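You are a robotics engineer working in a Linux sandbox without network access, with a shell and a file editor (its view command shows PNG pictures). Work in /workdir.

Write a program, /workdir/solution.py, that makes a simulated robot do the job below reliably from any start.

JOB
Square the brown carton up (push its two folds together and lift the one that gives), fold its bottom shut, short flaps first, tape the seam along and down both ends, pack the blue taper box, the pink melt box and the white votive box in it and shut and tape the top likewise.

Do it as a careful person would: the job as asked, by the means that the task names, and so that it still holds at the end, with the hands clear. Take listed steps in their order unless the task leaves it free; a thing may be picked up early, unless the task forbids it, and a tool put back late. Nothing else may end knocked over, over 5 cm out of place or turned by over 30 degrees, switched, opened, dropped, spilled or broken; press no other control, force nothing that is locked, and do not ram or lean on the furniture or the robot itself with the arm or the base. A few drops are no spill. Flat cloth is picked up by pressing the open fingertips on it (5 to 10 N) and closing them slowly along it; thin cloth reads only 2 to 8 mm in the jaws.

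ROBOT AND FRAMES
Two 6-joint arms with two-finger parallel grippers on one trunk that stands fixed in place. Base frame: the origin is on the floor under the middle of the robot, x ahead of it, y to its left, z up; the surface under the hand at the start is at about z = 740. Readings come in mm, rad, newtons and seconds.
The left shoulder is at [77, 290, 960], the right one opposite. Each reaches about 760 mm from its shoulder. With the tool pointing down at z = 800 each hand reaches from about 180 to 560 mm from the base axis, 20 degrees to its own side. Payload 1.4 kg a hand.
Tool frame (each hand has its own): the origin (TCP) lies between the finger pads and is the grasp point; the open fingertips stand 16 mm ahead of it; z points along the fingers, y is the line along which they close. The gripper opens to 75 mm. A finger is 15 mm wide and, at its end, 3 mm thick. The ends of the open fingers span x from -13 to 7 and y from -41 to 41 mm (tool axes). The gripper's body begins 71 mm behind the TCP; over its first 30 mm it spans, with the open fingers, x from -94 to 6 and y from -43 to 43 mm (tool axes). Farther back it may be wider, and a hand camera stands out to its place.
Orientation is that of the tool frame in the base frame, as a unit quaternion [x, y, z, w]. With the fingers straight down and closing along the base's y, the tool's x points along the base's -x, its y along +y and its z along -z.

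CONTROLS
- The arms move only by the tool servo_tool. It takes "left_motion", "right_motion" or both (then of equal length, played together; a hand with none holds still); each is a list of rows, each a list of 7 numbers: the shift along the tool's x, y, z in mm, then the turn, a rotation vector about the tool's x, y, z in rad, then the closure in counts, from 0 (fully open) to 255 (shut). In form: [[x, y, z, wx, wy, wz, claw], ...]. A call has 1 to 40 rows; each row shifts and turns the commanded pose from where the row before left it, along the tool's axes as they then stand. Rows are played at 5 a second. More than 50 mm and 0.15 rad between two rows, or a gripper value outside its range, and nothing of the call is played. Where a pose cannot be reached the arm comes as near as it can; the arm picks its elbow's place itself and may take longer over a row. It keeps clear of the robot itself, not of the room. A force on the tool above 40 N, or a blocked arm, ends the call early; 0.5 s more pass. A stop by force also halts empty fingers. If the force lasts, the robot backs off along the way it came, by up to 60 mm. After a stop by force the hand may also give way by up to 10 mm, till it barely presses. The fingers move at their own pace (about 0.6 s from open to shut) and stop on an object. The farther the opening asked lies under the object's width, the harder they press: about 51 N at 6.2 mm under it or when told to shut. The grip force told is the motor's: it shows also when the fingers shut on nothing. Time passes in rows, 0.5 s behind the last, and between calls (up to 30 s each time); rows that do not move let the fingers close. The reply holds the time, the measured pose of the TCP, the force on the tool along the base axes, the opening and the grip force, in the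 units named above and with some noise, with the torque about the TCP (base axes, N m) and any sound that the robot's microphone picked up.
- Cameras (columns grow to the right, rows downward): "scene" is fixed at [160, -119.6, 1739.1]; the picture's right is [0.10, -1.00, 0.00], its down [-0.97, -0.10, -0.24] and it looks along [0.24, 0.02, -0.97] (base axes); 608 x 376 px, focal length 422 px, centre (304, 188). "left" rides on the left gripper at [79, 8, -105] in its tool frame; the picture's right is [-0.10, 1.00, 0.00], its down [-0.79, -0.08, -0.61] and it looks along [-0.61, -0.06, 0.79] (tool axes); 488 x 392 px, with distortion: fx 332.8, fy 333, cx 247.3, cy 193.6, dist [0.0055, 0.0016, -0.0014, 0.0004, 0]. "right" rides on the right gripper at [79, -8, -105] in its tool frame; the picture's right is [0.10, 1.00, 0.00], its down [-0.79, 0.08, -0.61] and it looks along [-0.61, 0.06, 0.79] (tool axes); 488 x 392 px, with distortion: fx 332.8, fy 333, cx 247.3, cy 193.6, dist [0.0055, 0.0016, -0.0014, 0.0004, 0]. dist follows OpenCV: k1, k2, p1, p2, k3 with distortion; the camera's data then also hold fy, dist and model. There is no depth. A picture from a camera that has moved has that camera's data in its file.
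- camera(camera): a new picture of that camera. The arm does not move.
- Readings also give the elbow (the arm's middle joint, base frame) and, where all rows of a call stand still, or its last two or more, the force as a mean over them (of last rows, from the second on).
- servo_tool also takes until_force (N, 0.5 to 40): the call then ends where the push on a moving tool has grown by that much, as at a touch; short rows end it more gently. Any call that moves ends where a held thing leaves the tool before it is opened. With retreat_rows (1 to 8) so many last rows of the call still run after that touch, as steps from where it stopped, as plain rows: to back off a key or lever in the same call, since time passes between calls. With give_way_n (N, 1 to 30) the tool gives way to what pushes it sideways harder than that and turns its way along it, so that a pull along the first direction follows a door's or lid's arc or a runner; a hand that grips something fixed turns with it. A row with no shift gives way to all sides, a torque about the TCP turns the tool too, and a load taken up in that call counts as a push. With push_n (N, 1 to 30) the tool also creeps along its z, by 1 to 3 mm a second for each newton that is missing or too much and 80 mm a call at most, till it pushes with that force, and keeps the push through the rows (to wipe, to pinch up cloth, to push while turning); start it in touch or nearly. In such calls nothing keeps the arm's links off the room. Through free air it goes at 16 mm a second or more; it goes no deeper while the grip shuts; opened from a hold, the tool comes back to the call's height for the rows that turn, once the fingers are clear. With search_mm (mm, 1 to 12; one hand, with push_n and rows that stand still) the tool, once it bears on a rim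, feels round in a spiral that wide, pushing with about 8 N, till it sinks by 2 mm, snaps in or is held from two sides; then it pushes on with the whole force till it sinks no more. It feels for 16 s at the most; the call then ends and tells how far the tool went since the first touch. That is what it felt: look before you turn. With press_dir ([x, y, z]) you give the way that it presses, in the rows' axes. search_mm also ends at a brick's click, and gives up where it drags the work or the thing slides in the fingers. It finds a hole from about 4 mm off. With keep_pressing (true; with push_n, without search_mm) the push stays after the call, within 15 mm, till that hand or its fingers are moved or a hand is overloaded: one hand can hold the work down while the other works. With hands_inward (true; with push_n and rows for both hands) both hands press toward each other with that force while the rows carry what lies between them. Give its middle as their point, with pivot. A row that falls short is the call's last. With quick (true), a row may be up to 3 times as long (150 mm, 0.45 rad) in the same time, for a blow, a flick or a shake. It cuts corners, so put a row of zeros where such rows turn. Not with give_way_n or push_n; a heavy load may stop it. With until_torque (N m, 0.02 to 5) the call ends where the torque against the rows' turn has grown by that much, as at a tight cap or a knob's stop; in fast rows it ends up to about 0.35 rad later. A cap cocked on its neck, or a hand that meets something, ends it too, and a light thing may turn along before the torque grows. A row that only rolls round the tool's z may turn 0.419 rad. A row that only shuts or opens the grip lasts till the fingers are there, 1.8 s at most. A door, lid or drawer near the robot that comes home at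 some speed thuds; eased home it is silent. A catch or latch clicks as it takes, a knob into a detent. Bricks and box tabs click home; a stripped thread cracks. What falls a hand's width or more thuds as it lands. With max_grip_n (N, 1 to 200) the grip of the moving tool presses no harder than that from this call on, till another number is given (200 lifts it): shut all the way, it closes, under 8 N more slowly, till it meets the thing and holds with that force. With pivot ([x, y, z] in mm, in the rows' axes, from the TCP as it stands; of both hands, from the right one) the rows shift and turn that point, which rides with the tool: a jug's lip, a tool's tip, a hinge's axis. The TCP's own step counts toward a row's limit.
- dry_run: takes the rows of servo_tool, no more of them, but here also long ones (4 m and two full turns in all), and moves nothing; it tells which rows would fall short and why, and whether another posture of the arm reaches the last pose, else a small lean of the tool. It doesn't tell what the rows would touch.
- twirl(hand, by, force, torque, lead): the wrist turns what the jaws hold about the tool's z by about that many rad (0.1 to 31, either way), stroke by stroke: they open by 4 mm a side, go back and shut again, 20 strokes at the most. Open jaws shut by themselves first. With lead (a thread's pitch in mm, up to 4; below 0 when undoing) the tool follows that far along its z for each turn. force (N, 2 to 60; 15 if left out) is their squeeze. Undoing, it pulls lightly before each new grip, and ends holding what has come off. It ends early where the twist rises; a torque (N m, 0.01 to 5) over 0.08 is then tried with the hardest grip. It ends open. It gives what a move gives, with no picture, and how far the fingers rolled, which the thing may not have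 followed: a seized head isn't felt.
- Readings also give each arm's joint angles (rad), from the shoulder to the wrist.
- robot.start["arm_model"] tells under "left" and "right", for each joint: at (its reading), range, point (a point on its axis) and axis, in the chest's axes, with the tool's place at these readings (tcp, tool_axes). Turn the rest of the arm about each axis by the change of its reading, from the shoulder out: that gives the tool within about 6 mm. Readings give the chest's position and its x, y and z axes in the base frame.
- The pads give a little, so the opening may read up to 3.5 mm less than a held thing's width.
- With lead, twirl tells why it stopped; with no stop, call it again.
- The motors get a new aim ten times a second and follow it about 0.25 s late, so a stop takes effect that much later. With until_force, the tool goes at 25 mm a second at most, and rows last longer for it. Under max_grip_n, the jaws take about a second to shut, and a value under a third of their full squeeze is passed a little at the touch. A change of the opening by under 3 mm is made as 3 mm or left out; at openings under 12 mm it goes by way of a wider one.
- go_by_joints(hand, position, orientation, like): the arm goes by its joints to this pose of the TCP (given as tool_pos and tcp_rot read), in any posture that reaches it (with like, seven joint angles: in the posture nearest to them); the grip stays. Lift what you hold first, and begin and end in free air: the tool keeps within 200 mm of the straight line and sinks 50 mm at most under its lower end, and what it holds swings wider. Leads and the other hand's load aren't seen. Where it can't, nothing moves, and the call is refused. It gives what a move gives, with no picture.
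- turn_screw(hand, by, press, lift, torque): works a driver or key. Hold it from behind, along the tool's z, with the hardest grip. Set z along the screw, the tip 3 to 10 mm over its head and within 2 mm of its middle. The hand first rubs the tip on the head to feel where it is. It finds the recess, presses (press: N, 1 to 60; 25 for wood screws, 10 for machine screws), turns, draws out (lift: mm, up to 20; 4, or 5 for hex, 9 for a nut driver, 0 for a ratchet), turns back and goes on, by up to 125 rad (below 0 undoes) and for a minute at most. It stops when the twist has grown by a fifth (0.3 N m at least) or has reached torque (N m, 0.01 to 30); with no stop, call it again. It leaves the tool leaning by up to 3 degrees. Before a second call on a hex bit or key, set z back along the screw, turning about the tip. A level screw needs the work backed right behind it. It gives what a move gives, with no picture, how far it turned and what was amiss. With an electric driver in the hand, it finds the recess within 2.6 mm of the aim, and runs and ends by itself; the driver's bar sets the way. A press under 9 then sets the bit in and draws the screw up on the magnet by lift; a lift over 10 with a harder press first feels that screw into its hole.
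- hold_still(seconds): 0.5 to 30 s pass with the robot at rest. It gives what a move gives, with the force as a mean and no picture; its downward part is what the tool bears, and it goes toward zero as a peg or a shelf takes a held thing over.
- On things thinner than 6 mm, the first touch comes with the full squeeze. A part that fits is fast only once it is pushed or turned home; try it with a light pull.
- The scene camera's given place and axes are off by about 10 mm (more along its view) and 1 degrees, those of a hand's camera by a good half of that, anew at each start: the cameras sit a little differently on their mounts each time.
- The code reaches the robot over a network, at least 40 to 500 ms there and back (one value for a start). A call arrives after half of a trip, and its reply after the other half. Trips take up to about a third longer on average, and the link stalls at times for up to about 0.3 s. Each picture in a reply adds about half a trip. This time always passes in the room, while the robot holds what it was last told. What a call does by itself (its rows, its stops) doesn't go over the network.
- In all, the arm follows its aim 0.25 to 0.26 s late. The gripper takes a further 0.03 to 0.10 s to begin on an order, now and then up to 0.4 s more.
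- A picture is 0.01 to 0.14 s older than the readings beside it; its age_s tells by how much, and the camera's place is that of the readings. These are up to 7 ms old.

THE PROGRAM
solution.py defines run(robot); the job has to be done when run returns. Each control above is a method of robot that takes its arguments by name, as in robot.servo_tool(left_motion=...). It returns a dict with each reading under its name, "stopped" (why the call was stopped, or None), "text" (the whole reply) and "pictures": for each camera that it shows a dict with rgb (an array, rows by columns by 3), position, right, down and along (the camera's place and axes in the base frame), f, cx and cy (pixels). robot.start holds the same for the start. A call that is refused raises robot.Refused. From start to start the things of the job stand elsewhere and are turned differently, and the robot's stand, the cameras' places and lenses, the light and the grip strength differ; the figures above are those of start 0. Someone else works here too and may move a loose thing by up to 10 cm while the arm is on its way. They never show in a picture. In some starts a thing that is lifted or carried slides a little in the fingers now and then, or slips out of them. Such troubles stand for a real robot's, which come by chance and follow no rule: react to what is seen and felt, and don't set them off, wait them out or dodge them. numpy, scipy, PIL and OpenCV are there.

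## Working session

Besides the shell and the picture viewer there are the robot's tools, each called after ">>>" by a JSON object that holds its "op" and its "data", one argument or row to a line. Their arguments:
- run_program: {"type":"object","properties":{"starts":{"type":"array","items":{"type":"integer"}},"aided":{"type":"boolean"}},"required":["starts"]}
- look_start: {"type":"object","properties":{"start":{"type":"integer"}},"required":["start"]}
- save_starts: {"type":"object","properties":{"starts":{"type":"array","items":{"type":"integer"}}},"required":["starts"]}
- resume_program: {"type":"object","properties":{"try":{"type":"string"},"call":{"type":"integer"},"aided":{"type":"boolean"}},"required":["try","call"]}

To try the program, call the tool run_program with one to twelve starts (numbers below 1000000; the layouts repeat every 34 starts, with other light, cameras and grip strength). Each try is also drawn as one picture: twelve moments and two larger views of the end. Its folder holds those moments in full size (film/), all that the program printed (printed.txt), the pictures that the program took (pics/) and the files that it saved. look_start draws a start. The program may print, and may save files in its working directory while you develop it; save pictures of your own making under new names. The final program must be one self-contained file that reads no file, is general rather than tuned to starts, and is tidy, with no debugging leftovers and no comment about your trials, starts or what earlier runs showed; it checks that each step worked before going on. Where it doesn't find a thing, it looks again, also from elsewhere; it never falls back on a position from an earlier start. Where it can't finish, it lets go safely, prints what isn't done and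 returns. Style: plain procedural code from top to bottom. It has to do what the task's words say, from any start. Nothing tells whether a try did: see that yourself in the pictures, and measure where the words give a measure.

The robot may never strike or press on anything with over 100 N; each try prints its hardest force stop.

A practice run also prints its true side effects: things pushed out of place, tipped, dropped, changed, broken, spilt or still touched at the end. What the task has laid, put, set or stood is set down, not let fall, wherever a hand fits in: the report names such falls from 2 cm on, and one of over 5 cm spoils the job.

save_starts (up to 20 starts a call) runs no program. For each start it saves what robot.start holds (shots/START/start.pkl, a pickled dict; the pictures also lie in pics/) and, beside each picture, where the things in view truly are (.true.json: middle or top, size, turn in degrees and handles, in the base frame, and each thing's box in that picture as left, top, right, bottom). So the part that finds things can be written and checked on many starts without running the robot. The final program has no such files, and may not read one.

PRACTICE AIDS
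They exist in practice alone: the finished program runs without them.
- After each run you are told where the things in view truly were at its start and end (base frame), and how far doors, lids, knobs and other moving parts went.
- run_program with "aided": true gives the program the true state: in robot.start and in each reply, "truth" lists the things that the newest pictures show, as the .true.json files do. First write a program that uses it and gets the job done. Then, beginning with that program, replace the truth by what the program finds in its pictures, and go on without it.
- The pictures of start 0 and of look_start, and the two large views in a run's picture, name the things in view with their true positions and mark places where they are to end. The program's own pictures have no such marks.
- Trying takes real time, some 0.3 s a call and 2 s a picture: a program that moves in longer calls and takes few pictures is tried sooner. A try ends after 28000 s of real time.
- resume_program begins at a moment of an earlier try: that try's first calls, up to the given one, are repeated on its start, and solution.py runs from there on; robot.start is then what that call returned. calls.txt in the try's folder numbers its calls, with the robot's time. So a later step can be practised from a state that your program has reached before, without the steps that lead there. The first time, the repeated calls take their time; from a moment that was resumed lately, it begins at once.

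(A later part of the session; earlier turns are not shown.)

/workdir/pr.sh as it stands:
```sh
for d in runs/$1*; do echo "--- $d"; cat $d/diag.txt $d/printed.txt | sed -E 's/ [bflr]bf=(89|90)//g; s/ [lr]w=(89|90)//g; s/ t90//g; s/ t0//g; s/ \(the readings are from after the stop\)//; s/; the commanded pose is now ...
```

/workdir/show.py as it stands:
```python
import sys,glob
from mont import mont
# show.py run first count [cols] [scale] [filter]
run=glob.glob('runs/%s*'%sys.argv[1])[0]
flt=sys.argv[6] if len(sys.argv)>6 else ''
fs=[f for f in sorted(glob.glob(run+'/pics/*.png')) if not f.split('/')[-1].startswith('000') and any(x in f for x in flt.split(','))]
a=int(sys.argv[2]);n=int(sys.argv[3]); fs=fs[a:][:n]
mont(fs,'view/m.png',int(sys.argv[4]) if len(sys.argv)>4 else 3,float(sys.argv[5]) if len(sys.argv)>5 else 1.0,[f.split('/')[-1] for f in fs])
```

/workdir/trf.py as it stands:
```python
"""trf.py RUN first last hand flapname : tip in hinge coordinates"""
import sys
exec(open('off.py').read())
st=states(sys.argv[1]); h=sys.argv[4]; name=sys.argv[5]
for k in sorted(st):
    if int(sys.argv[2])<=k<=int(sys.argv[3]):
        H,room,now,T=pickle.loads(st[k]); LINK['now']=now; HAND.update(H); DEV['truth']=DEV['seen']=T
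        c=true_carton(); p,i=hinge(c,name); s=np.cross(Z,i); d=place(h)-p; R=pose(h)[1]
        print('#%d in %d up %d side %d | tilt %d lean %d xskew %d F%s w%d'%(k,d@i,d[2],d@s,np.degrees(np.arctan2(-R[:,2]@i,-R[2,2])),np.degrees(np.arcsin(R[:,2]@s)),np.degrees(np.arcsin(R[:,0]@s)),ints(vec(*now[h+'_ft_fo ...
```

>>> {"op": "run_program", "data": {
  "starts": [0,4,7,8,12,20,23,26,27,29,31,33],
  "aided": true
}}

```text
start 0: the program ran to its end; ended at 490 s after 186 calls; force stops 0; side effects: none; picture: runs/090_start0/film.png
truly, at the start (base frame, mm): brown carton middle [378.0, -105.0, 742.0], turned -90.0 degrees; blue taper box middle [374.0, 208.0, 753.0], turned 2.0 degrees; brown carton inside top [333.0, -105.0, 818.0], turned -90.0 degrees; pink melt box middle [308.0, 113.0, 757.0], turned 13.0 degrees; white votive box middle [562.0, 83.0, 760.0], turned 116.0 degrees; brown carton left bottom flap middle [293.0, -75.0, 748.0], turned to 0.0 degrees (shut 90.0, open 0.0); brown carton front bottom flap middle [289.0, -105.0, 742.0], turned to 0.0 degrees (shut 90.0, open 0.0); brown carton left wall middle [378.0, -75.0, 748.0], turned to 2.0 degrees (shut 90.0, open 0.0); brown carton back bottom flap middle [289.0, -255.0, 751.0], turned to 0.0 degrees (shut 90.0, open 0.0); purple wax rosette middle [348.0, 286.0, 766.0], turned 132.0 degrees; brown carton back wall middle [378.0, -255.0, 751.0], turned to 178.0 degrees (shut 90.0, open 0.0); brown carton left top flap middle [463.0, -75.0, 748.0], turned to 0.0 degrees (shut 90.0, open 0.0); teal wax rosette middle [408.0, 286.0, 766.0], turned -154.0 degrees; brown carton front top flap middle [467.0, -105.0, 742.0], turned to 0.0 degrees (shut 90.0, open 0.0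); brown carton back top flap middle [467.0, -255.0, 751.0], turned to 0.0 degrees (shut 90.0, open 0.0); pink wax bloom middle [348.0, 344.0, 766.0], turned 95.0 degrees
truly, at the end (base frame, mm): brown carton middle [496.0, -101.0, 742.0], turned -171.0 degrees; blue taper box middle [273.0, 407.0, 753.0], turned 91.0 degrees; brown carton inside top [489.0, -57.0, 818.0], turned -171.0 degrees; pink melt box middle [273.0, 565.0, 757.0], turned 90.0 degrees; white votive box middle [270.0, 235.0, 760.0], turned 90.0 degrees
truly, parts that move: brown carton left bottom flap turns from 90 (shut) to 0 (open) degrees: 0 at the start, 0 to 1.7 on the way, 0.4 at the end; brown carton front bottom flap turns from 90 (shut) to 0 (open) degrees: 0 at the start, -0.2 to 0.1 on the way, 0 at the end; brown carton left wall turns from 90 (shut) to 0 (open) degrees: 2 at the start, 2 to 135.1 on the way, 17.2 at the end; brown carton back bottom flap turns from 90 (shut) to 0 (open) degrees: 0 at the start, 0 to 0.1 on the way, 0.1 at the end; brown carton back wall turns from 90 (shut) to 0 (open) degrees: 178 at the start, 45 to 178 on the way, 162.8 at the end; brown carton left top flap turns from 90 (shut) to 0 (open) degrees: 0 at the start, 0 to 0 on the way, 0 at the end; brown carton front top flap turns from 90 (shut) to 0 (open) degrees: 0 at the start, 0 to 0.1 on the way, 0.1 at the end; brown carton back top flap turns from 90 (shut) to 0 (open) degrees: 0 at the start, 0 to 1.9 on the way, 0.4 at the end
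GAVE UP at 5 square the carton up a pose is out of reach [5, 5, 5, 5, 5, 5, 5, 5, 5, 5]

start 4: the program ran to its end; ended at 289 s after 104 calls; force stops 0; side effects: none; picture: runs/090_start4/film.png
truly, at the start (base frame, mm): brown carton middle [513.0, -79.0, 742.0], turned -83.0 degrees; blue taper box middle [479.0, 277.0, 753.0], turned -178.0 degrees; brown carton inside top [468.0, -84.0, 818.0], turned -83.0 degrees; pink melt box middle [455.0, 144.0, 757.0], turned -8.0 degrees; white votive box middle [728.0, 294.0, 760.0], turned 58.0 degrees; pink wax bloom middle [498.0, 444.0, 766.0], turned 95.0 degrees; brown carton left bottom flap middle [425.0, -59.0, 748.0], turned to 0.0 degrees (shut 90.0, open 0.0); brown carton front bottom flap middle [424.0, -89.0, 742.0], turned to 0.0 degrees (shut 90.0, open 0.0); purple wax rosette middle [498.0, 386.0, 766.0], turned 132.0 degrees; concrete candle trough middle [578.0, 640.0, 763.0], turned -90.0 degrees; brown carton back bottom flap middle [442.0, -238.0, 751.0], turned to 0.0 degrees (shut 90.0, open 0.0); brown carton left wall middle [509.0, -49.0, 748.0], turned to 2.0 degrees (shut 90.0, open 0.0); plant board middle [558.0, 415.0, 750.0], turned -90.0 degrees; teal wax rosette middle [558.0, 386.0, 766.0], turned -154.0 degrees; brown carton right bottom flap middle [449.0, -267.0, 744.0], turned to -0.0 degrees (shut 90.0, open 0.0); tall wax cactus middle [618.0, 415.0, 782.0], turned -117.0 degrees
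truly, at the end (base frame, mm): brown carton middle [513.0, -79.0, 742.0], turned -83.0 degrees; blue taper box middle [407.0, 644.0, 753.0], turned -89.0 degrees; brown carton inside top [468.0, -84.0, 818.0], turned -83.0 degrees; pink melt box middle [408.0, 484.0, 757.0], turned 91.0 degrees; white votive box middle [652.0, 303.0, 760.0], turned 42.0 degrees
truly, parts that move: brown carton left bottom flap turns from 90 (shut) to 0 (open) degrees: 0 at the start, 0 to 0 on the way, 0 at the end; brown carton front bottom flap turns from 90 (shut) to 0 (open) degrees: 0 at the start, 0 to 0 on the way, 0 at the end; brown carton back bottom flap turns from 90 (shut) to 0 (open) degrees: 0 at the start, 0 to 0 on the way, 0 at the end; brown carton left wall turns from 90 (shut) to 0 (open) degrees: 2 at the start, 2 to 2 on the way, 2 at the end; brown carton right bottom flap turns from 90 (shut) to 0 (open) degrees: -0 at the start, -0 to -0 on the way, -0 at the end; brown carton left top flap turns from 90 (shut) to 0 (open) degrees: 0 at the start, 0 to 0 on the way, 0 at the end; brown carton front top flap turns from 90 (shut) to 0 (open) degrees: 0 at the start, 0 to 0 on the way, 0 at the end; brown carton back wall turns from 90 (shut) to 0 (open) degrees: 178 at the start, 178 to 178 on the way, 178 at the end
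GAVE UP at 4 put a box aside stopped in row 27 (left hand): the arm was blocked; the commanded pose is now the measured one [4, 4, 4]

start 7: the program ran to its end; ended at 1077 s after 424 calls; force stops 0; side effects: none; picture: runs/090_start7/film.png
truly, at the start (base frame, mm): brown carton middle [474.0, -61.0, 742.0], turned -79.0 degrees; blue taper box middle [721.0, 151.0, 753.0], turned -122.0 degrees; brown carton inside top [431.0, -69.0, 818.0], turned -79.0 degrees; pink melt box middle [411.0, 109.0, 757.0], turned 7.0 degrees; white votive box middle [558.0, 176.0, 760.0], turned 142.0 degrees; pink wax bloom middle [448.0, 394.0, 766.0], turned 95.0 degrees; concrete candle trough middle [528.0, 590.0, 763.0], turned -90.0 degrees; purple wax rosette middle [448.0, 336.0, 766.0], turned 132.0 degrees; brown carton left bottom flap middle [385.0, -47.0, 748.0], turned to 0.0 degrees (shut 90.0, open 0.0); brown carton front bottom flap middle [387.0, -78.0, 742.0], turned to 0.0 degrees (shut 90.0, open 0.0); plant board middle [508.0, 365.0, 750.0], turned -90.0 degrees; teal wax rosette middle [508.0, 336.0, 766.0], turned -154.0 degrees; tall wax cactus middle [568.0, 365.0, 782.0], turned -117.0 degrees; yellow wax bloom middle [448.0, 786.0, 766.0], turned -53.0 degrees; brown carton back bottom flap middle [416.0, -225.0, 751.0], turned to 0.0 degrees (shut 90.0, open 0.0); brown carton left wall middle [469.0, -31.0, 748.0], turned to 2.0 degrees (shut 90.0, open 0.0)
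truly, at the end (base frame, mm): brown carton middle [582.0, 174.0, 849.0], turned -80.0 degrees; blue taper box middle [372.0, 309.0, 753.0], turned -90.0 degrees; pink melt box middle [370.0, 620.0, 757.0], turned 91.0 degrees; white votive box middle [374.0, 481.0, 760.0], turned -89.0 degrees
truly, parts that move: brown carton left bottom flap turns from 90 (shut) to 0 (open) degrees: 0 at the start, -0.3 to 161.1 on the way, 90 at the end; brown carton front bottom flap turns from 90 (shut) to 0 (open) degrees: 0 at the start, -0.2 to 90.4 on the way, 90.2 at the end; brown carton back bottom flap turns from 90 (shut) to 0 (open) degrees: 0 at the start, -17.2 to 90.5 on the way, 89.9 at the end; brown carton left wall turns from 90 (shut) to 0 (open) degrees: 2 at the start, 2 to 135 on the way, 87.5 at the end; brown carton left top flap turns from 90 (shut) to 0 (open) degrees: 0 at the start, 0 to 1.3 on the way, 0.7 at the end; brown carton front top flap turns from 90 (shut) to 0 (open) degrees: 0 at the start, -4.6 to 6.3 on the way, 0.6 at the end; brown carton back wall turns from 90 (shut) to 0 (open) degrees: 178 at the start, 45 to 178 on the way, 92.5 at the end; brown carton back top flap turns from 90 (shut) to 0 (open) degrees: 0 at the start, -3 to 6.6 on the way, -0.1 at the end
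GAVE UP at 15 pack the blue box stopped in row 30 (right hand): the arm was blocked; the commanded pose is now the measured one [8, 15, 15, 15, 15]

start 8: the program ran to its end; ended at 372 s after 155 calls; force stops 0; side effects: none; picture: runs/090_start8/film.png
truly, at the start (base frame, mm): blue taper box middle [512.0, 73.0, 753.0], turned -124.0 degrees; brown carton inside top [478.0, -133.0, 818.0], turned -110.0 degrees; pink melt box middle [355.0, 11.0, 757.0], turned -169.0 degrees; white votive box middle [368.0, 119.0, 760.0], turned 39.0 degrees; brown carton back bottom flap middle [385.0, -258.0, 751.0], turned to 0.0 degrees (shut 90.0, open 0.0); brown carton front bottom flap middle [437.0, -117.0, 742.0], turned to 0.0 degrees (shut 90.0, open 0.0); brown carton left bottom flap middle [451.0, -90.0, 748.0], turned to 0.0 degrees (shut 90.0, open 0.0); purple wax rosette middle [448.0, 236.0, 766.0], turned 132.0 degrees; brown carton back wall middle [468.0, -289.0, 751.0], turned to 178.0 degrees (shut 90.0, open 0.0); brown carton left wall middle [531.0, -120.0, 748.0], turned to 2.0 degrees (shut 90.0, open 0.0); pink wax bloom middle [448.0, 294.0, 766.0], turned 95.0 degrees; teal wax rosette middle [508.0, 236.0, 766.0], turned -154.0 degrees; plant board middle [508.0, 265.0, 750.0], turned -90.0 degrees; brown carton back top flap middle [552.0, -319.0, 751.0], turned to 0.0 degrees (shut 90.0, open 0.0); brown carton front top flap middle [604.0, -179.0, 742.0], turned to 0.0 degrees (shut 90.0, open 0.0); brown carton left top flap middle [610.0, -149.0, 748.0], turned to 0.0 degrees (shut 90.0, open 0.0)
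truly, at the end (base frame, mm): brown carton middle [506.0, -10.0, 742.0], turned -108.0 degrees; blue taper box middle [364.0, 255.0, 753.0], turned 90.0 degrees; brown carton inside top [463.0, 4.0, 818.0], turned -108.0 degrees
truly, parts that move: brown carton back bottom flap turns from 90 (shut) to 0 (open) degrees: 0 at the start, 0 to 0 on the way, 0 at the end; brown carton front bottom flap turns from 90 (shut) to 0 (open) degrees: 0 at the start, -0.1 to 0.2 on the way, 0.1 at the end; brown carton left bottom flap turns from 90 (shut) to 0 (open) degrees: 0 at the start, 0 to 0 on the way, 0 at the end; brown carton back wall turns from 90 (shut) to 0 (open) degrees: 178 at the start, 45 to 178 on the way, 96.6 at the end; brown carton left wall turns from 90 (shut) to 0 (open) degrees: 2 at the start, 2 to 135 on the way, 83.5 at the end; brown carton back top flap turns from 90 (shut) to 0 (open) degrees: 0 at the start, 0 to 0 on the way, 0 at the end; brown carton front top flap turns from 90 (shut) to 0 (open) degrees: 0 at the start, 0 to 0.1 on the way, 0.1 at the end; brown carton left top flap turns from 90 (shut) to 0 (open) degrees: 0 at the start, 0 to 0 on the way, 0 at the end
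GAVE UP at 5 square the carton up a pose is out of reach [2, 5, 5, 5, 5, 5, 5, 5, 5, 5, 5]

start 12: the program ran to its end; ended at 756 s after 243 calls; force stops 0; side effects: none; picture: runs/090_start12/film.png
truly, at the start (base frame, mm): brown carton middle [488.0, -231.0, 742.0], turned -99.0 degrees; blue taper box middle [521.0, 78.0, 753.0], turned -33.0 degrees; brown carton inside top [444.0, -224.0, 818.0], turned -99.0 degrees; pink melt box middle [436.0, -44.0, 757.0], turned 10.0 degrees; white votive box middle [702.0, -30.0, 760.0], turned 24.0 degrees; brown carton left bottom flap middle [409.0, -188.0, 748.0], turned to 0.0 degrees (shut 90.0, open 0.0); brown carton front bottom flap middle [401.0, -217.0, 742.0], turned to 0.0 degrees (shut 90.0, open 0.0); brown carton back bottom flap middle [377.0, -365.0, 751.0], turned to 0.0 degrees (shut 90.0, open 0.0); brown carton left wall middle [493.0, -201.0, 748.0], turned to 2.0 degrees (shut 90.0, open 0.0); pink wax bloom middle [498.0, 244.0, 766.0], turned 95.0 degrees; brown carton back wall middle [465.0, -379.0, 751.0], turned to 178.0 degrees (shut 90.0, open 0.0); brown carton left top flap middle [577.0, -214.0, 748.0], turned to 0.0 degrees (shut 90.0, open 0.0); concrete candle trough middle [578.0, 440.0, 763.0], turned -90.0 degrees; purple wax rosette middle [498.0, 186.0, 766.0], turned 132.0 degrees; brown carton front top flap middle [576.0, -245.0, 742.0], turned to 0.0 degrees (shut 90.0, open 0.0); yellow wax bloom middle [498.0, 636.0, 766.0], turned -53.0 degrees
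truly, at the end (base frame, mm): brown carton middle [520.0, -66.0, 742.0], turned -90.0 degrees; blue taper box middle [419.0, 410.0, 753.0], turned 90.0 degrees; brown carton inside top [476.0, -66.0, 818.0], turned -90.0 degrees; pink melt box middle [417.0, 566.0, 757.0], turned 91.0 degrees; white votive box middle [418.0, 232.0, 760.0], turned -90.0 degrees
truly, parts that move: brown carton left bottom flap turns from 90 (shut) to 0 (open) degrees: 0 at the start, 0 to 0 on the way, 0 at the end; brown carton front bottom flap turns from 90 (shut) to 0 (open) degrees: 0 at the start, 0 to 0.1 on the way, 0.1 at the end; brown carton back bottom flap turns from 90 (shut) to 0 (open) degrees: 0 at the start, 0 to 0 on the way, 0 at the end; brown carton left wall turns from 90 (shut) to 0 (open) degrees: 2 at the start, 2 to 2 on the way, 2 at the end; brown carton back wall turns from 90 (shut) to 0 (open) degrees: 178 at the start, 178 to 178 on the way, 178 at the end; brown carton left top flap turns from 90 (shut) to 0 (open) degrees: 0 at the start, 0 to 0 on the way, 0 at the end; brown carton front top flap turns from 90 (shut) to 0 (open) degrees: 0 at the start, 0 to 0.1 on the way, 0 at the end; brown carton back top flap turns from 90 (shut) to 0 (open) degrees: 0 at the start, 0 to 0 on the way, 0 at the end
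GAVE UP at 5 square the carton up a move fell short [5, 5, 5, 5, 5, 5, 5, 5, 5, 5]

start 20: the program ran to its end; ended at 1006 s after 328 calls; force stops 6, the hardest at 40 N; side effects: none; picture: runs/090_start20/film.png
truly, at the start (base frame, mm): brown carton middle [491.0, -165.0, 742.0], turned -63.0 degrees; blue taper box middle [461.0, 105.0, 753.0], turned 11.0 degrees; brown carton inside top [451.0, -185.0, 818.0], turned -63.0 degrees; pink melt box middle [436.0, -2.0, 757.0], turned 177.0 degrees; white votive box middle [672.0, -43.0, 760.0], turned -72.0 degrees; brown carton left bottom flap middle [402.0, -176.0, 748.0], turned to 0.0 degrees (shut 90.0, open 0.0); brown carton front bottom flap middle [412.0, -205.0, 742.0], turned to 0.0 degrees (shut 90.0, open 0.0); brown carton left wall middle [478.0, -138.0, 748.0], turned to 2.0 degrees (shut 90.0, open 0.0); brown carton back bottom flap middle [479.0, -339.0, 751.0], turned to 0.0 degrees (shut 90.0, open 0.0); brown carton back wall middle [558.0, -299.0, 751.0], turned to 178.0 degrees (shut 90.0, open 0.0); brown carton left top flap middle [553.0, -100.0, 748.0], turned to 0.0 degrees (shut 90.0, open 0.0); pink wax bloom middle [498.0, 294.0, 766.0], turned 95.0 degrees; brown carton front top flap middle [570.0, -125.0, 742.0], turned to 0.0 degrees (shut 90.0, open 0.0); purple wax rosette middle [498.0, 236.0, 766.0], turned 132.0 degrees; brown carton back top flap middle [638.0, -259.0, 751.0], turned to 0.0 degrees (shut 90.0, open 0.0); concrete candle trough middle [578.0, 490.0, 763.0], turned -90.0 degrees
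truly, at the end (base frame, mm): brown carton middle [619.0, 73.0, 742.0], turned -109.0 degrees; blue taper box middle [414.0, 537.0, 753.0], turned 90.0 degrees; brown carton inside top [577.0, 88.0, 818.0], turned -109.0 degrees; pink melt box middle [416.0, 379.0, 757.0], turned -90.0 degrees; white votive box middle [417.0, 229.0, 760.0], turned -90.0 degrees
truly, parts that move: brown carton left bottom flap turns from 90 (shut) to 0 (open) degrees: 0 at the start, -0.3 to 0.4 on the way, -0.2 at the end; brown carton front bottom flap turns from 90 (shut) to 0 (open) degrees: 0 at the start, -0.2 to 0.5 on the way, 0.1 at the end; brown carton left wall turns from 90 (shut) to 0 (open) degrees: 2 at the start, 2 to 135 on the way, 16.9 at the end; brown carton back bottom flap turns from 90 (shut) to 0 (open) degrees: 0 at the start, 0 to 1.9 on the way, 0.3 at the end; brown carton back wall turns from 90 (shut) to 0 (open) degrees: 178 at the start, 45 to 178 on the way, 163.1 at the end; brown carton left top flap turns from 90 (shut) to 0 (open) degrees: 0 at the start, 0 to 0.4 on the way, 0.1 at the end; brown carton front top flap turns from 90 (shut) to 0 (open) degrees: 0 at the start, 0 to 0.1 on the way, 0.1 at the end; brown carton back top flap turns from 90 (shut) to 0 (open) degrees: 0 at the start, 0 to 0 on the way, 0 at the end
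GAVE UP at 5 square the carton up stopped in row 2 (right hand): the force on the tool passed its limit at 40 N (the readings are from after the stop); the commanded pose is now the measured one [5, 5, 5, 5, 5, 5, 5, 5, 5, 5]

start 23: the program ran to its end; ended at 457 s after 188 calls; force stops 0; side effects: none; picture: runs/090_start23/film.png
truly, at the start (base frame, mm): brown carton middle [411.0, -144.0, 742.0], turned -12.0 degrees; blue taper box middle [391.0, 189.0, 753.0], turned -96.0 degrees; brown carton inside top [402.0, -188.0, 818.0], turned -12.0 degrees; pink melt box middle [538.0, 227.0, 757.0], turned 14.0 degrees; white votive box middle [541.0, 98.0, 760.0], turned -38.0 degrees; brown carton left bottom flap middle [364.0, -221.0, 748.0], turned to 0.0 degrees (shut 90.0, open 0.0); brown carton left wall middle [382.0, -138.0, 748.0], turned to 2.0 degrees (shut 90.0, open 0.0); brown carton front bottom flap middle [392.0, -231.0, 742.0], turned to 0.1 degrees (shut 90.0, open 0.0); brown carton left top flap middle [400.0, -55.0, 748.0], turned to 0.0 degrees (shut 90.0, open 0.0); brown carton front top flap middle [430.0, -57.0, 742.0], turned to 0.0 degrees (shut 90.0, open 0.0); brown carton back bottom flap middle [539.0, -263.0, 751.0], turned to 0.0 degrees (shut 90.0, open 0.0); brown carton back wall middle [558.0, -176.0, 751.0], turned to 178.0 degrees (shut 90.0, open 0.0); brown carton back top flap middle [577.0, -89.0, 751.0], turned to 0.0 degrees (shut 90.0, open 0.0); green tape gun middle [412.0, -443.0, 769.0], turned 6.0 degrees; teal wax rosette middle [408.0, 336.0, 766.0], turned -154.0 degrees; plant board middle [408.0, 365.0, 750.0], turned -90.0 degrees
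truly, at the end (base frame, mm): brown carton middle [474.0, 10.0, 742.0], turned -100.0 degrees; brown carton inside top [430.0, 18.0, 819.0], turned -100.0 degrees; white votive box middle [267.0, 290.0, 760.0], turned -89.0 degrees
truly, parts that move: brown carton left bottom flap turns from 90 (shut) to 0 (open) degrees: 0 at the start, 0 to 0.2 on the way, 0.2 at the end; brown carton left wall turns from 90 (shut) to 0 (open) degrees: 2 at the start, 2 to 135.1 on the way, 83.9 at the end; brown carton front bottom flap turns from 90 (shut) to 0 (open) degrees: 0.1 at the start, -0.2 to 0.4 on the way, -0.1 at the end; brown carton left top flap turns from 90 (shut) to 0 (open) degrees: 0 at the start, 0 to 0.4 on the way, 0.2 at the end; brown carton front top flap turns from 90 (shut) to 0 (open) degrees: 0 at the start, 0 to 0.1 on the way, 0.1 at the end; brown carton back bottom flap turns from 90 (shut) to 0 (open) degrees: 0 at the start, 0 to 0.6 on the way, 0.3 at the end; brown carton back wall turns from 90 (shut) to 0 (open) degrees: 178 at the start, 45 to 178 on the way, 96 at the end; brown carton back top flap turns from 90 (shut) to 0 (open) degrees: 0 at the start, 0 to 0 on the way, 0 at the end
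GAVE UP at 5 square the carton up a pose is out of reach [3, 3, 5, 5, 5, 5, 5, 5, 5, 5, 5, 5]

start 26: the program ran to its end; ended at 755 s after 251 calls; force stops 0; side effects: none; picture: runs/090_start26/film.png
truly, at the start (base frame, mm): brown carton middle [375.0, -165.0, 742.0], turned 11.0 degrees; blue taper box middle [380.0, 178.0, 753.0], turned -10.0 degrees; brown carton inside top [384.0, -209.0, 818.0], turned 11.0 degrees; pink melt box middle [374.0, 54.0, 757.0], turned -157.0 degrees; white votive box middle [514.0, 77.0, 760.0], turned -174.0 degrees; pink wax bloom middle [398.0, 344.0, 766.0], turned 95.0 degrees; brown carton left wall middle [346.0, -170.0, 748.0], turned to 2.0 degrees (shut 90.0, open 0.0); purple wax rosette middle [398.0, 286.0, 766.0], turned 132.0 degrees; brown carton left top flap middle [330.0, -87.0, 748.0], turned to 0.0 degrees (shut 90.0, open 0.0); brown carton left bottom flap middle [362.0, -254.0, 748.0], turned to 0.0 degrees (shut 90.0, open 0.0); brown carton front top flap middle [359.0, -78.0, 742.0], turned to 0.0 degrees (shut 90.0, open 0.0); brown carton front bottom flap middle [392.0, -252.0, 742.0], turned to 0.0 degrees (shut 90.0, open 0.0); teal wax rosette middle [458.0, 286.0, 766.0], turned -154.0 degrees; plant board middle [458.0, 315.0, 750.0], turned -90.0 degrees; tall wax cactus middle [518.0, 315.0, 782.0], turned -117.0 degrees; concrete candle trough middle [478.0, 540.0, 763.0], turned -90.0 degrees
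truly, at the end (base frame, mm): brown carton inside top [491.0, -216.0, 818.0], turned 82.0 degrees; pink melt box middle [311.0, 378.0, 757.0], turned -91.0 degrees; white votive box middle [311.0, 230.0, 760.0], turned 89.0 degrees
truly, parts that move: brown carton left wall turns from 90 (shut) to 0 (open) degrees: 2 at the start, 2 to 2 on the way, 2 at the end; brown carton left top flap turns from 90 (shut) to 0 (open) degrees: 0 at the start, 0 to 0 on the way, 0 at the end; brown carton left bottom flap turns from 90 (shut) to 0 (open) degrees: 0 at the start, 0 to 0.4 on the way, 0.2 at the end; brown carton front top flap turns from 90 (shut) to 0 (open) degrees: 0 at the start, 0 to 0.1 on the way, 0.1 at the end; brown carton front bottom flap turns from 90 (shut) to 0 (open) degrees: 0 at the start, 0 to 0.1 on the way, 0.1 at the end; brown carton back top flap turns from 90 (shut) to 0 (open) degrees: 0 at the start, 0 to 0.6 on the way, 0.4 at the end; brown carton right top flap turns from 90 (shut) to 0 (open) degrees: -0 at the start, -0 to -0 on the way, -0 at the end; brown carton back wall turns from 90 (shut) to 0 (open) degrees: 178 at the start, 178 to 178 on the way, 178 at the end
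GAVE UP at 5 square the carton up the fingertip missed the lower flap [5, 5, 5, 5, 5, 5, 5, 5, 5, 5]

start 27: the program ran to its end; ended at 1172 s after 401 calls; force stops 0; side effects: none; picture: runs/090_start27/film.png
truly, at the start (base frame, mm): brown carton middle [419.0, -142.0, 742.0], turned -98.0 degrees; blue taper box middle [575.0, 157.0, 753.0], turned -87.0 degrees; brown carton inside top [374.0, -136.0, 818.0], turned -98.0 degrees; pink melt box middle [394.0, 100.0, 757.0], turned 163.0 degrees; white votive box middle [275.0, 197.0, 760.0], turned 97.0 degrees; brown carton left bottom flap middle [338.0, -101.0, 748.0], turned to 0.0 degrees (shut 90.0, open 0.0); brown carton front bottom flap middle [330.0, -130.0, 742.0], turned to 0.0 degrees (shut 90.0, open 0.0); brown carton left wall middle [422.0, -112.0, 748.0], turned to 2.0 degrees (shut 90.0, open 0.0); brown carton back bottom flap middle [311.0, -279.0, 751.0], turned to 0.0 degrees (shut 90.0, open 0.0); pink wax bloom middle [348.0, 344.0, 766.0], turned 95.0 degrees; brown carton back wall middle [399.0, -290.0, 751.0], turned to 178.0 degrees (shut 90.0, open 0.0); brown carton right bottom flap middle [311.0, -309.0, 744.0], turned to -0.0 degrees (shut 90.0, open 0.0); brown carton left top flap middle [507.0, -123.0, 748.0], turned to 0.0 degrees (shut 90.0, open 0.0); purple wax rosette middle [348.0, 286.0, 766.0], turned 132.0 degrees; brown carton front top flap middle [507.0, -153.0, 742.0], turned to 0.0 degrees (shut 90.0, open 0.0); concrete candle trough middle [428.0, 540.0, 763.0], turned -90.0 degrees
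truly, at the end (base frame, mm): brown carton middle [496.0, 70.0, 895.0], turned -109.0 degrees; blue taper box middle [269.0, 255.0, 753.0], turned -90.0 degrees; brown carton inside top [538.0, 56.0, 819.0], turned -109.0 degrees; pink melt box middle [269.0, 413.0, 757.0], turned -89.0 degrees; white votive box middle [270.0, 552.0, 760.0], turned -89.0 degrees; yellow wax bloom middle [348.0, 736.0, 766.0], turned -53.0 degrees
truly, parts that move: brown carton left bottom flap turns from 90 (shut) to 0 (open) degrees: 0 at the start, 0 to 158.9 on the way, 90.4 at the end; brown carton front bottom flap turns from 90 (shut) to 0 (open) degrees: 0 at the start, -0.2 to 90.3 on the way, 90.1 at the end; brown carton left wall turns from 90 (shut) to 0 (open) degrees: 2 at the start, 2 to 135.1 on the way, 87.5 at the end; brown carton back bottom flap turns from 90 (shut) to 0 (open) degrees: 0 at the start, -15.4 to 90.4 on the way, 89.6 at the end; brown carton back wall turns from 90 (shut) to 0 (open) degrees: 178 at the start, 45 to 178 on the way, 92.5 at the end; brown carton right bottom flap turns from 90 (shut) to 0 (open) degrees: -0 at the start, -0 to 161.2 on the way, 90.7 at the end; brown carton left top flap turns from 90 (shut) to 0 (open) degrees: 0 at the start, 0 to 0.3 on the way, 0.3 at the end; brown carton front top flap turns from 90 (shut) to 0 (open) degrees: 0 at the start, -2.7 to 5.7 on the way, 1.6 at the end
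GAVE UP at 15 pack the blue box the flap was missed [5, 15, 15, 15, 15]

start 29: the program ran to its end; ended at 438 s after 164 calls; force stops 0; side effects: none; picture: runs/090_start29/film.png
truly, at the start (base frame, mm): blue taper box middle [470.0, 129.0, 753.0], turned -20.0 degrees; brown carton inside top [487.0, -133.0, 818.0], turned -100.0 degrees; pink melt box middle [549.0, 22.0, 757.0], turned 8.0 degrees; white votive box middle [740.0, 101.0, 760.0], turned 15.0 degrees; brown carton front bottom flap middle [443.0, -125.0, 742.0], turned to 0.0 degrees (shut 90.0, open 0.0); brown carton back bottom flap middle [417.0, -273.0, 751.0], turned to 0.0 degrees (shut 90.0, open 0.0); brown carton left bottom flap middle [452.0, -96.0, 748.0], turned to 0.0 degrees (shut 90.0, open 0.0); brown carton back wall middle [504.0, -288.0, 751.0], turned to 178.0 degrees (shut 90.0, open 0.0); brown carton left wall middle [536.0, -111.0, 748.0], turned to 2.0 degrees (shut 90.0, open 0.0); pink wax bloom middle [498.0, 294.0, 766.0], turned 95.0 degrees; purple wax rosette middle [498.0, 236.0, 766.0], turned 132.0 degrees; concrete candle trough middle [578.0, 490.0, 763.0], turned -90.0 degrees; yellow wax bloom middle [498.0, 686.0, 766.0], turned -53.0 degrees; brown carton left top flap middle [619.0, -126.0, 748.0], turned to 0.0 degrees (shut 90.0, open 0.0); brown carton front top flap middle [618.0, -156.0, 742.0], turned to 0.0 degrees (shut 90.0, open 0.0); brown carton back top flap middle [592.0, -304.0, 751.0], turned to 0.0 degrees (shut 90.0, open 0.0)
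truly, at the end (base frame, mm): brown carton middle [537.0, -50.0, 742.0], turned -93.0 degrees; blue taper box middle [415.0, 539.0, 753.0], turned 90.0 degrees; pink melt box middle [417.0, 374.0, 757.0], turned 90.0 degrees; white votive box middle [416.0, 224.0, 760.0], turned -90.0 degrees
truly, parts that move: brown carton front bottom flap turns from 90 (shut) to 0 (open) degrees: 0 at the start, -0.2 to 0.6 on the way, -0.1 at the end; brown carton back bottom flap turns from 90 (shut) to 0 (open) degrees: 0 at the start, 0 to 0 on the way, 0 at the end; brown carton left bottom flap turns from 90 (shut) to 0 (open) degrees: 0 at the start, 0 to 0.4 on the way, 0.4 at the end; brown carton back wall turns from 90 (shut) to 0 (open) degrees: 178 at the start, 45 to 178 on the way, 96.1 at the end; brown carton left wall turns from 90 (shut) to 0 (open) degrees: 2 at the start, 2 to 135 on the way, 83.9 at the end; brown carton left top flap turns from 90 (shut) to 0 (open) degrees: 0 at the start, 0 to 0 on the way, 0 at the end; brown carton front top flap turns from 90 (shut) to 0 (open) degrees: 0 at the start, 0 to 0.1 on the way, 0.1 at the end; brown carton back top flap turns from 90 (shut) to 0 (open) degrees: 0 at the start, 0 to 0 on the way, 0 at the end
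GAVE UP at 5 square the carton up a pose is out of reach [5, 5, 5, 5, 5, 5, 5, 5, 5, 5]

start 31: the program ran to its end; ended at 628 s after 223 calls; force stops 0; side effects: none; picture: runs/090_start31/film.png
truly, at the start (base frame, mm): brown carton middle [337.0, -21.0, 742.0], turned -83.0 degrees; blue taper box middle [388.0, 248.0, 753.0], turned -7.0 degrees; brown carton inside top [293.0, -26.0, 818.0], turned -83.0 degrees; pink melt box middle [490.0, 130.0, 757.0], turned -2.0 degrees; white votive box middle [623.0, 120.0, 760.0], turned 107.0 degrees; purple wax rosette middle [398.0, 336.0, 766.0], turned 132.0 degrees; brown carton left bottom flap middle [249.0, -1.0, 748.0], turned to 0.0 degrees (shut 90.0, open 0.0); brown carton front bottom flap middle [249.0, -32.0, 742.0], turned to 0.0 degrees (shut 90.0, open 0.0); teal wax rosette middle [458.0, 336.0, 766.0], turned -154.0 degrees; brown carton left wall middle [333.0, 9.0, 748.0], turned to 2.0 degrees (shut 90.0, open 0.0); brown carton back bottom flap middle [268.0, -181.0, 751.0], turned to 0.0 degrees (shut 90.0, open 0.0); pink wax bloom middle [398.0, 394.0, 766.0], turned 95.0 degrees; brown carton back wall middle [356.0, -169.0, 751.0], turned to 178.0 degrees (shut 90.0, open 0.0); plant board middle [458.0, 365.0, 750.0], turned -90.0 degrees; tall wax cactus middle [518.0, 365.0, 782.0], turned -117.0 degrees; brown carton left top flap middle [418.0, 20.0, 748.0], turned to 0.0 degrees (shut 90.0, open 0.0)
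truly, at the end (base frame, mm): blue taper box middle [303.0, 582.0, 753.0], turned 90.0 degrees; brown carton inside top [487.0, 1.0, 818.0], turned -167.0 degrees; pink melt box middle [304.0, 425.0, 757.0], turned 90.0 degrees; white votive box middle [310.0, 277.0, 760.0], turned 89.0 degrees
truly, parts that move: brown carton left bottom flap turns from 90 (shut) to 0 (open) degrees: 0 at the start, 0 to 1.3 on the way, 0.4 at the end; brown carton front bottom flap turns from 90 (shut) to 0 (open) degrees: 0 at the start, -0.2 to 0.3 on the way, 0 at the end; brown carton left wall turns from 90 (shut) to 0 (open) degrees: 2 at the start, 2 to 135 on the way, 17.2 at the end; brown carton back bottom flap turns from 90 (shut) to 0 (open) degrees: 0 at the start, 0 to 0 on the way, 0 at the end; brown carton back wall turns from 90 (shut) to 0 (open) degrees: 178 at the start, 45 to 178 on the way, 162.8 at the end; brown carton left top flap turns from 90 (shut) to 0 (open) degrees: 0 at the start, 0 to 0 on the way, 0 at the end; brown carton front top flap turns from 90 (shut) to 0 (open) degrees: 0 at the start, 0 to 0.1 on the way, 0.1 at the end; brown carton back top flap turns from 90 (shut) to 0 (open) degrees: 0 at the start, 0 to 2.1 on the way, 0.5 at the end
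GAVE UP at 5 square the carton up a pose is out of reach [5, 5, 5, 5, 5, 5, 5, 5, 5, 5]

start 33: the program ran to its end; ended at 1366 s after 523 calls; force stops 0; side effects: none; picture: runs/090_start33/film.png
truly, at the start (base frame, mm): blue taper box middle [374.0, 78.0, 753.0], turned -159.0 degrees; brown carton inside top [440.0, -196.0, 818.0], turned -89.0 degrees; pink melt box middle [342.0, -35.0, 757.0], turned 18.0 degrees; white votive box middle [543.0, 4.0, 760.0], turned 152.0 degrees; pink wax bloom middle [398.0, 244.0, 766.0], turned 95.0 degrees; concrete candle trough middle [478.0, 440.0, 763.0], turned -90.0 degrees; brown carton left bottom flap middle [399.0, -167.0, 748.0], turned to 0.0 degrees (shut 90.0, open 0.0); brown carton front bottom flap middle [395.0, -197.0, 742.0], turned to 0.0 degrees (shut 90.0, open 0.0); brown carton back bottom flap middle [397.0, -347.0, 751.0], turned to 0.0 degrees (shut 90.0, open 0.0); yellow wax bloom middle [398.0, 636.0, 766.0], turned -53.0 degrees; purple wax rosette middle [398.0, 186.0, 766.0], turned 132.0 degrees; brown carton left wall middle [484.0, -166.0, 748.0], turned to 2.0 degrees (shut 90.0, open 0.0); plant board middle [458.0, 215.0, 750.0], turned -90.0 degrees; wooden tube wick middle [458.0, 636.0, 771.0], turned -90.0 degrees; brown carton back wall middle [486.0, -346.0, 751.0], turned to 178.0 degrees (shut 90.0, open 0.0); teal wax rosette middle [458.0, 186.0, 766.0], turned -154.0 degrees
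truly, at the end (base frame, mm): brown carton middle [345.0, -120.0, 792.0], turned 122.0 degrees; pink melt box middle [439.0, -108.0, 790.0], turned 39.0 degrees; white votive box middle [401.0, -66.0, 793.0], turned -147.0 degrees; yellow wax bloom middle [398.0, 636.0, 766.0], turned -53.0 degrees
truly, parts that move: brown carton left bottom flap turns from 90 (shut) to 0 (open) degrees: 0 at the start, 0 to 162.8 on the way, 89.7 at the end; brown carton front bottom flap turns from 90 (shut) to 0 (open) degrees: 0 at the start, -0.2 to 90.4 on the way, 90 at the end; brown carton back bottom flap turns from 90 (shut) to 0 (open) degrees: 0 at the start, -17.4 to 90.4 on the way, 90 at the end; brown carton left wall turns from 90 (shut) to 0 (open) degrees: 2 at the start, 2 to 135 on the way, 87.4 at the end; brown carton back wall turns from 90 (shut) to 0 (open) degrees: 178 at the start, 45 to 178 on the way, 92.6 at the end; brown carton left top flap turns from 90 (shut) to 0 (open) degrees: 0 at the start, 0 to 0 on the way, 0 at the end; brown carton front top flap turns from 90 (shut) to 0 (open) degrees: 0 at the start, -3.7 to 6.2 on the way, 0.5 at the end; brown carton back top flap turns from 90 (shut) to 0 (open) degrees: 0 at the start, -2.9 to 5.5 on the way, -0.7 at the end
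GAVE UP at 20 crease that flap the flap at the near end did not give [20, 20, 20]
```

```bash
cd /workdir; for s in 0 31 8 23 29; do G='^!!|lying|== [56]' W=175 sh pr.sh 090_start$s | head -9; done
```

```text
--- runs/090_start0
 #84 200s == 5 square the carton up root(378,-105,742) y-90
#86 s lying  (378,-180,-90,2) err(-1,-2,1,1) fit(72,100)
#95 s lying  (457,-135,-92,2) err(-2,0,0,1) fit(70,100)
!! #103 square the carton up: the fingertip missed the lower flap open_carton:1467 square_up:951 pin_lower_layer:931
#110 s lying  (459,-135,-92,2) err(-3,0,0,2) fit(70,100)
!! #118 square the carton up: the fingertip missed the lower flap open_carton:1467 square_up:951 pin_lower_layer:931
#125 s lying  (457,-133,-93,2) err(-2,1,1,2) fit(69,100)
#151 s lying  (472,-100,-103,84) err(70,75,92,-68) fit(47,84)
--- runs/090_start31
 #84 211s == 5 square the carton up
#86 s lying  (346,-95,-83,2) err(-10,4,-1,5) fit(77,82)
#95 s lying  (346,-95,-83,2) err(119,8,-10,1) fit(71,100)
#121 s lying  (346,-95,-83,2) err(126,26,-11,0) fit(71,100)
!! #121 square the carton up: the carton did not stay open open_carton:1468
#124 s lying  (346,-95,-83,2) err(126,26,-11,0) fit(71,100)
#150 s lying  (346,-95,-83,6) err(137,61,-14,1) fit(67,100)
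!! #150 square the carton up: the carton did not stay open open_carton:1468
--- runs/090_start8
!! #51 put a box aside: stopped in row 6 (left hand): the held thing left the tool; the comman put_aside:1456 take_box:1223
 #88 197s == 5 square the carton up root(520,-148,742) y-110
#90 s lying  (494,-218,-110,2) err(-1,0,0,0) fit(69,100)
#99 s lying  (469,-135,-93,2) err(0,0,0,0) fit(71,99)
#125 s lying  (483,-81,-108,83) err(69,38,90,-52) fit(53,65)
!! #125 square the carton up: the carton did not stay open open_carton:1468
#128 s lying  (483,-81,-108,83) err(69,38,90,-52) fit(53,65)
!! #128 square the carton up: a pose is out of reach pin_lower_layer:913 travel:460 route:437
--- runs/090_start23
!! #64 put a box aside: the left hand was held up with its load put_aside:1456 lay_box:1236 travel:464
!! #84 put a box aside: stopped in row 5 (left hand): the held thing left the tool; the comman put_aside:1456 take_box:1223
 #110 244s == 5 square the carton up root(411,-144,742) y-12
#112 s lying  (484,-160,-12,2) err(2,2,0,0) fit(79,100)
#122 s lying  (443,-93,-89,2) err(1,1,1,-2) fit(79,99)
!! #128 square the carton up: a move fell short open_carton:1467 square_up:951 pin_lower_layer:923
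#135 s lying  (443,-93,-89,2) err(0,2,0,0) fit(79,100)
#161 s lying  (461,-64,-100,84) err(64,47,90,-56) fit(60,85)
--- runs/090_start29
 #96 264s == 5 square the carton up root(531,-141,742) y-100
#98 s lying  (518,-215,-100,2) err(-1,-1,0,2) fit(64,100)
#108 s lying  (521,-138,-96,2) err(0,-1,1,1) fit(64,100)
#134 s lying  (533,-125,-93,84) err(57,53,89,-63) fit(47,84)
!! #134 square the carton up: the carton did not stay open open_carton:1468
#137 s lying  (533,-125,-93,84) err(56,53,89,-63) fit(47,84)
!! #137 square the carton up: a pose is out of reach pin_lower_layer:913 travel:460 route:437
#140 s lying  (533,-125,-93,84) err(57,53,89,-63) fit(47,84)
```

```bash
cd /workdir; wc -l tv.py pv.py show.py off.py tr.py trf.py; cat tv.py pv.py off.py tr.py | head -80
```

```text
  10 tv.py
  12 pv.py
   8 show.py
  13 off.py
  11 tr.py
   9 trf.py
  63 total
from PIL import Image
import glob,sys
run=glob.glob('runs/%s*'%sys.argv[1])[0]
fs=sorted(glob.glob(run+'/pics/*_left.png'))[-10:]
W=Image.new('RGB',(5*360,2*400+500))
for i,f in enumerate(fs[:10]):
    W.paste(Image.open(f).crop((170,100,350,300)).resize((360,400),Image.LANCZOS),(i%5*360,i//5*400))
for i,f in enumerate(sorted(glob.glob(run+'/pics/*_scene.png'))[-3:]):
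    W.paste(Image.open(f).crop((250,130,430,280)).resize((600,500),Image.LANCZOS),(i*600,800))
W.resize((1350,975),Image.LANCZOS).save('view/m.png')
exec(open('off.py').read())
S=(0,2,4,12,19,20,22,23,25,26,27,46)
def load(s):
    d=pickle.load(open(f'runs/082_start{s}/calib.pkl','rb'))
    for c in [d['ground']]+[t[-1] for t in d['tips']+d['looks']]: c['image']=c.pop('rgb').astype(np.float32)
    return d
def save(rows,name='view/m.png'):
    w=max(len(r) for r in rows); rows=[r+[r[0]*0]*(w-len(r)) for r in rows]
    cv2.imwrite(name,np.vstack([np.hstack(r) for r in rows])[:,:,::-1].clip(0,255).astype(np.uint8))
def draw(cam,solids,col=(255,0,0),z=1):
    m=outline(cam,solids); e=(m-cv2.erode(m,np.ones((3,3))))>0; cam['image'][e]=col
def tile(ims,n): return [ims[i:i+n] for i in range(0,len(ims),n)]
"""offline use of the sources"""
import pickle,glob,os

for f in sorted(glob.glob('/workdir/src/[a-d]_*.py'))+['/workdir/src/dev.py','/workdir/src/dev2.py']: exec(open(f).read())
class Rb:
    start=pickle.load(open('/workdir/shots/18/start.pkl','rb')); Refused=KeyError
    def go_by_joints(**k): return dict(text='')
begin(Rb)
def states(run): return pickle.load(open(glob.glob('/workdir/runs/%s*'%run)[0]+'/states.pkl','rb'))['states']
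def at_call(run,n):
    st=states(run); H,room,now,DEV['truth']=pickle.loads(st[max(k for k in st if k<=n)]); DEV['seen']=DEV['truth']
    HAND.update(H); ROOM.update(room); LINK['now']=now
say=print
"""tr.py RUN first last : hands and carton per call"""
import sys
exec(open('off.py').read())
st=states(sys.argv[1]); ARM.update(pickle.load(open(glob.glob("runs/%s*"%sys.argv[1])[0]+"/states.pkl","rb"))["arm"])
for k in sorted(st):
    if int(sys.argv[2])<=k<=int(sys.argv[3]):
        H,room,now,T=pickle.loads(st[k]); LINK['now']=now; HAND.update(H); DEV['truth']=DEV['seen']=T
        out='#%d'%k
        for h in (sys.argv[4:] or HANDS):
            g=H[h]['goal']; out+=' %s%s e%s F%s w%d'%(h[0].upper(),ints(place(h)),ints(place(h)-g[0]-g[1]@TIP),ints(now[h+'_ft_force']),opening(h))+(" q"+ints(np.degrees(joints(h)))+" lag"+str(np.degrees(H[h]["told"]-joints(h))) if os.environ.get("Q") else "")
        print(out,end=''); state()
```

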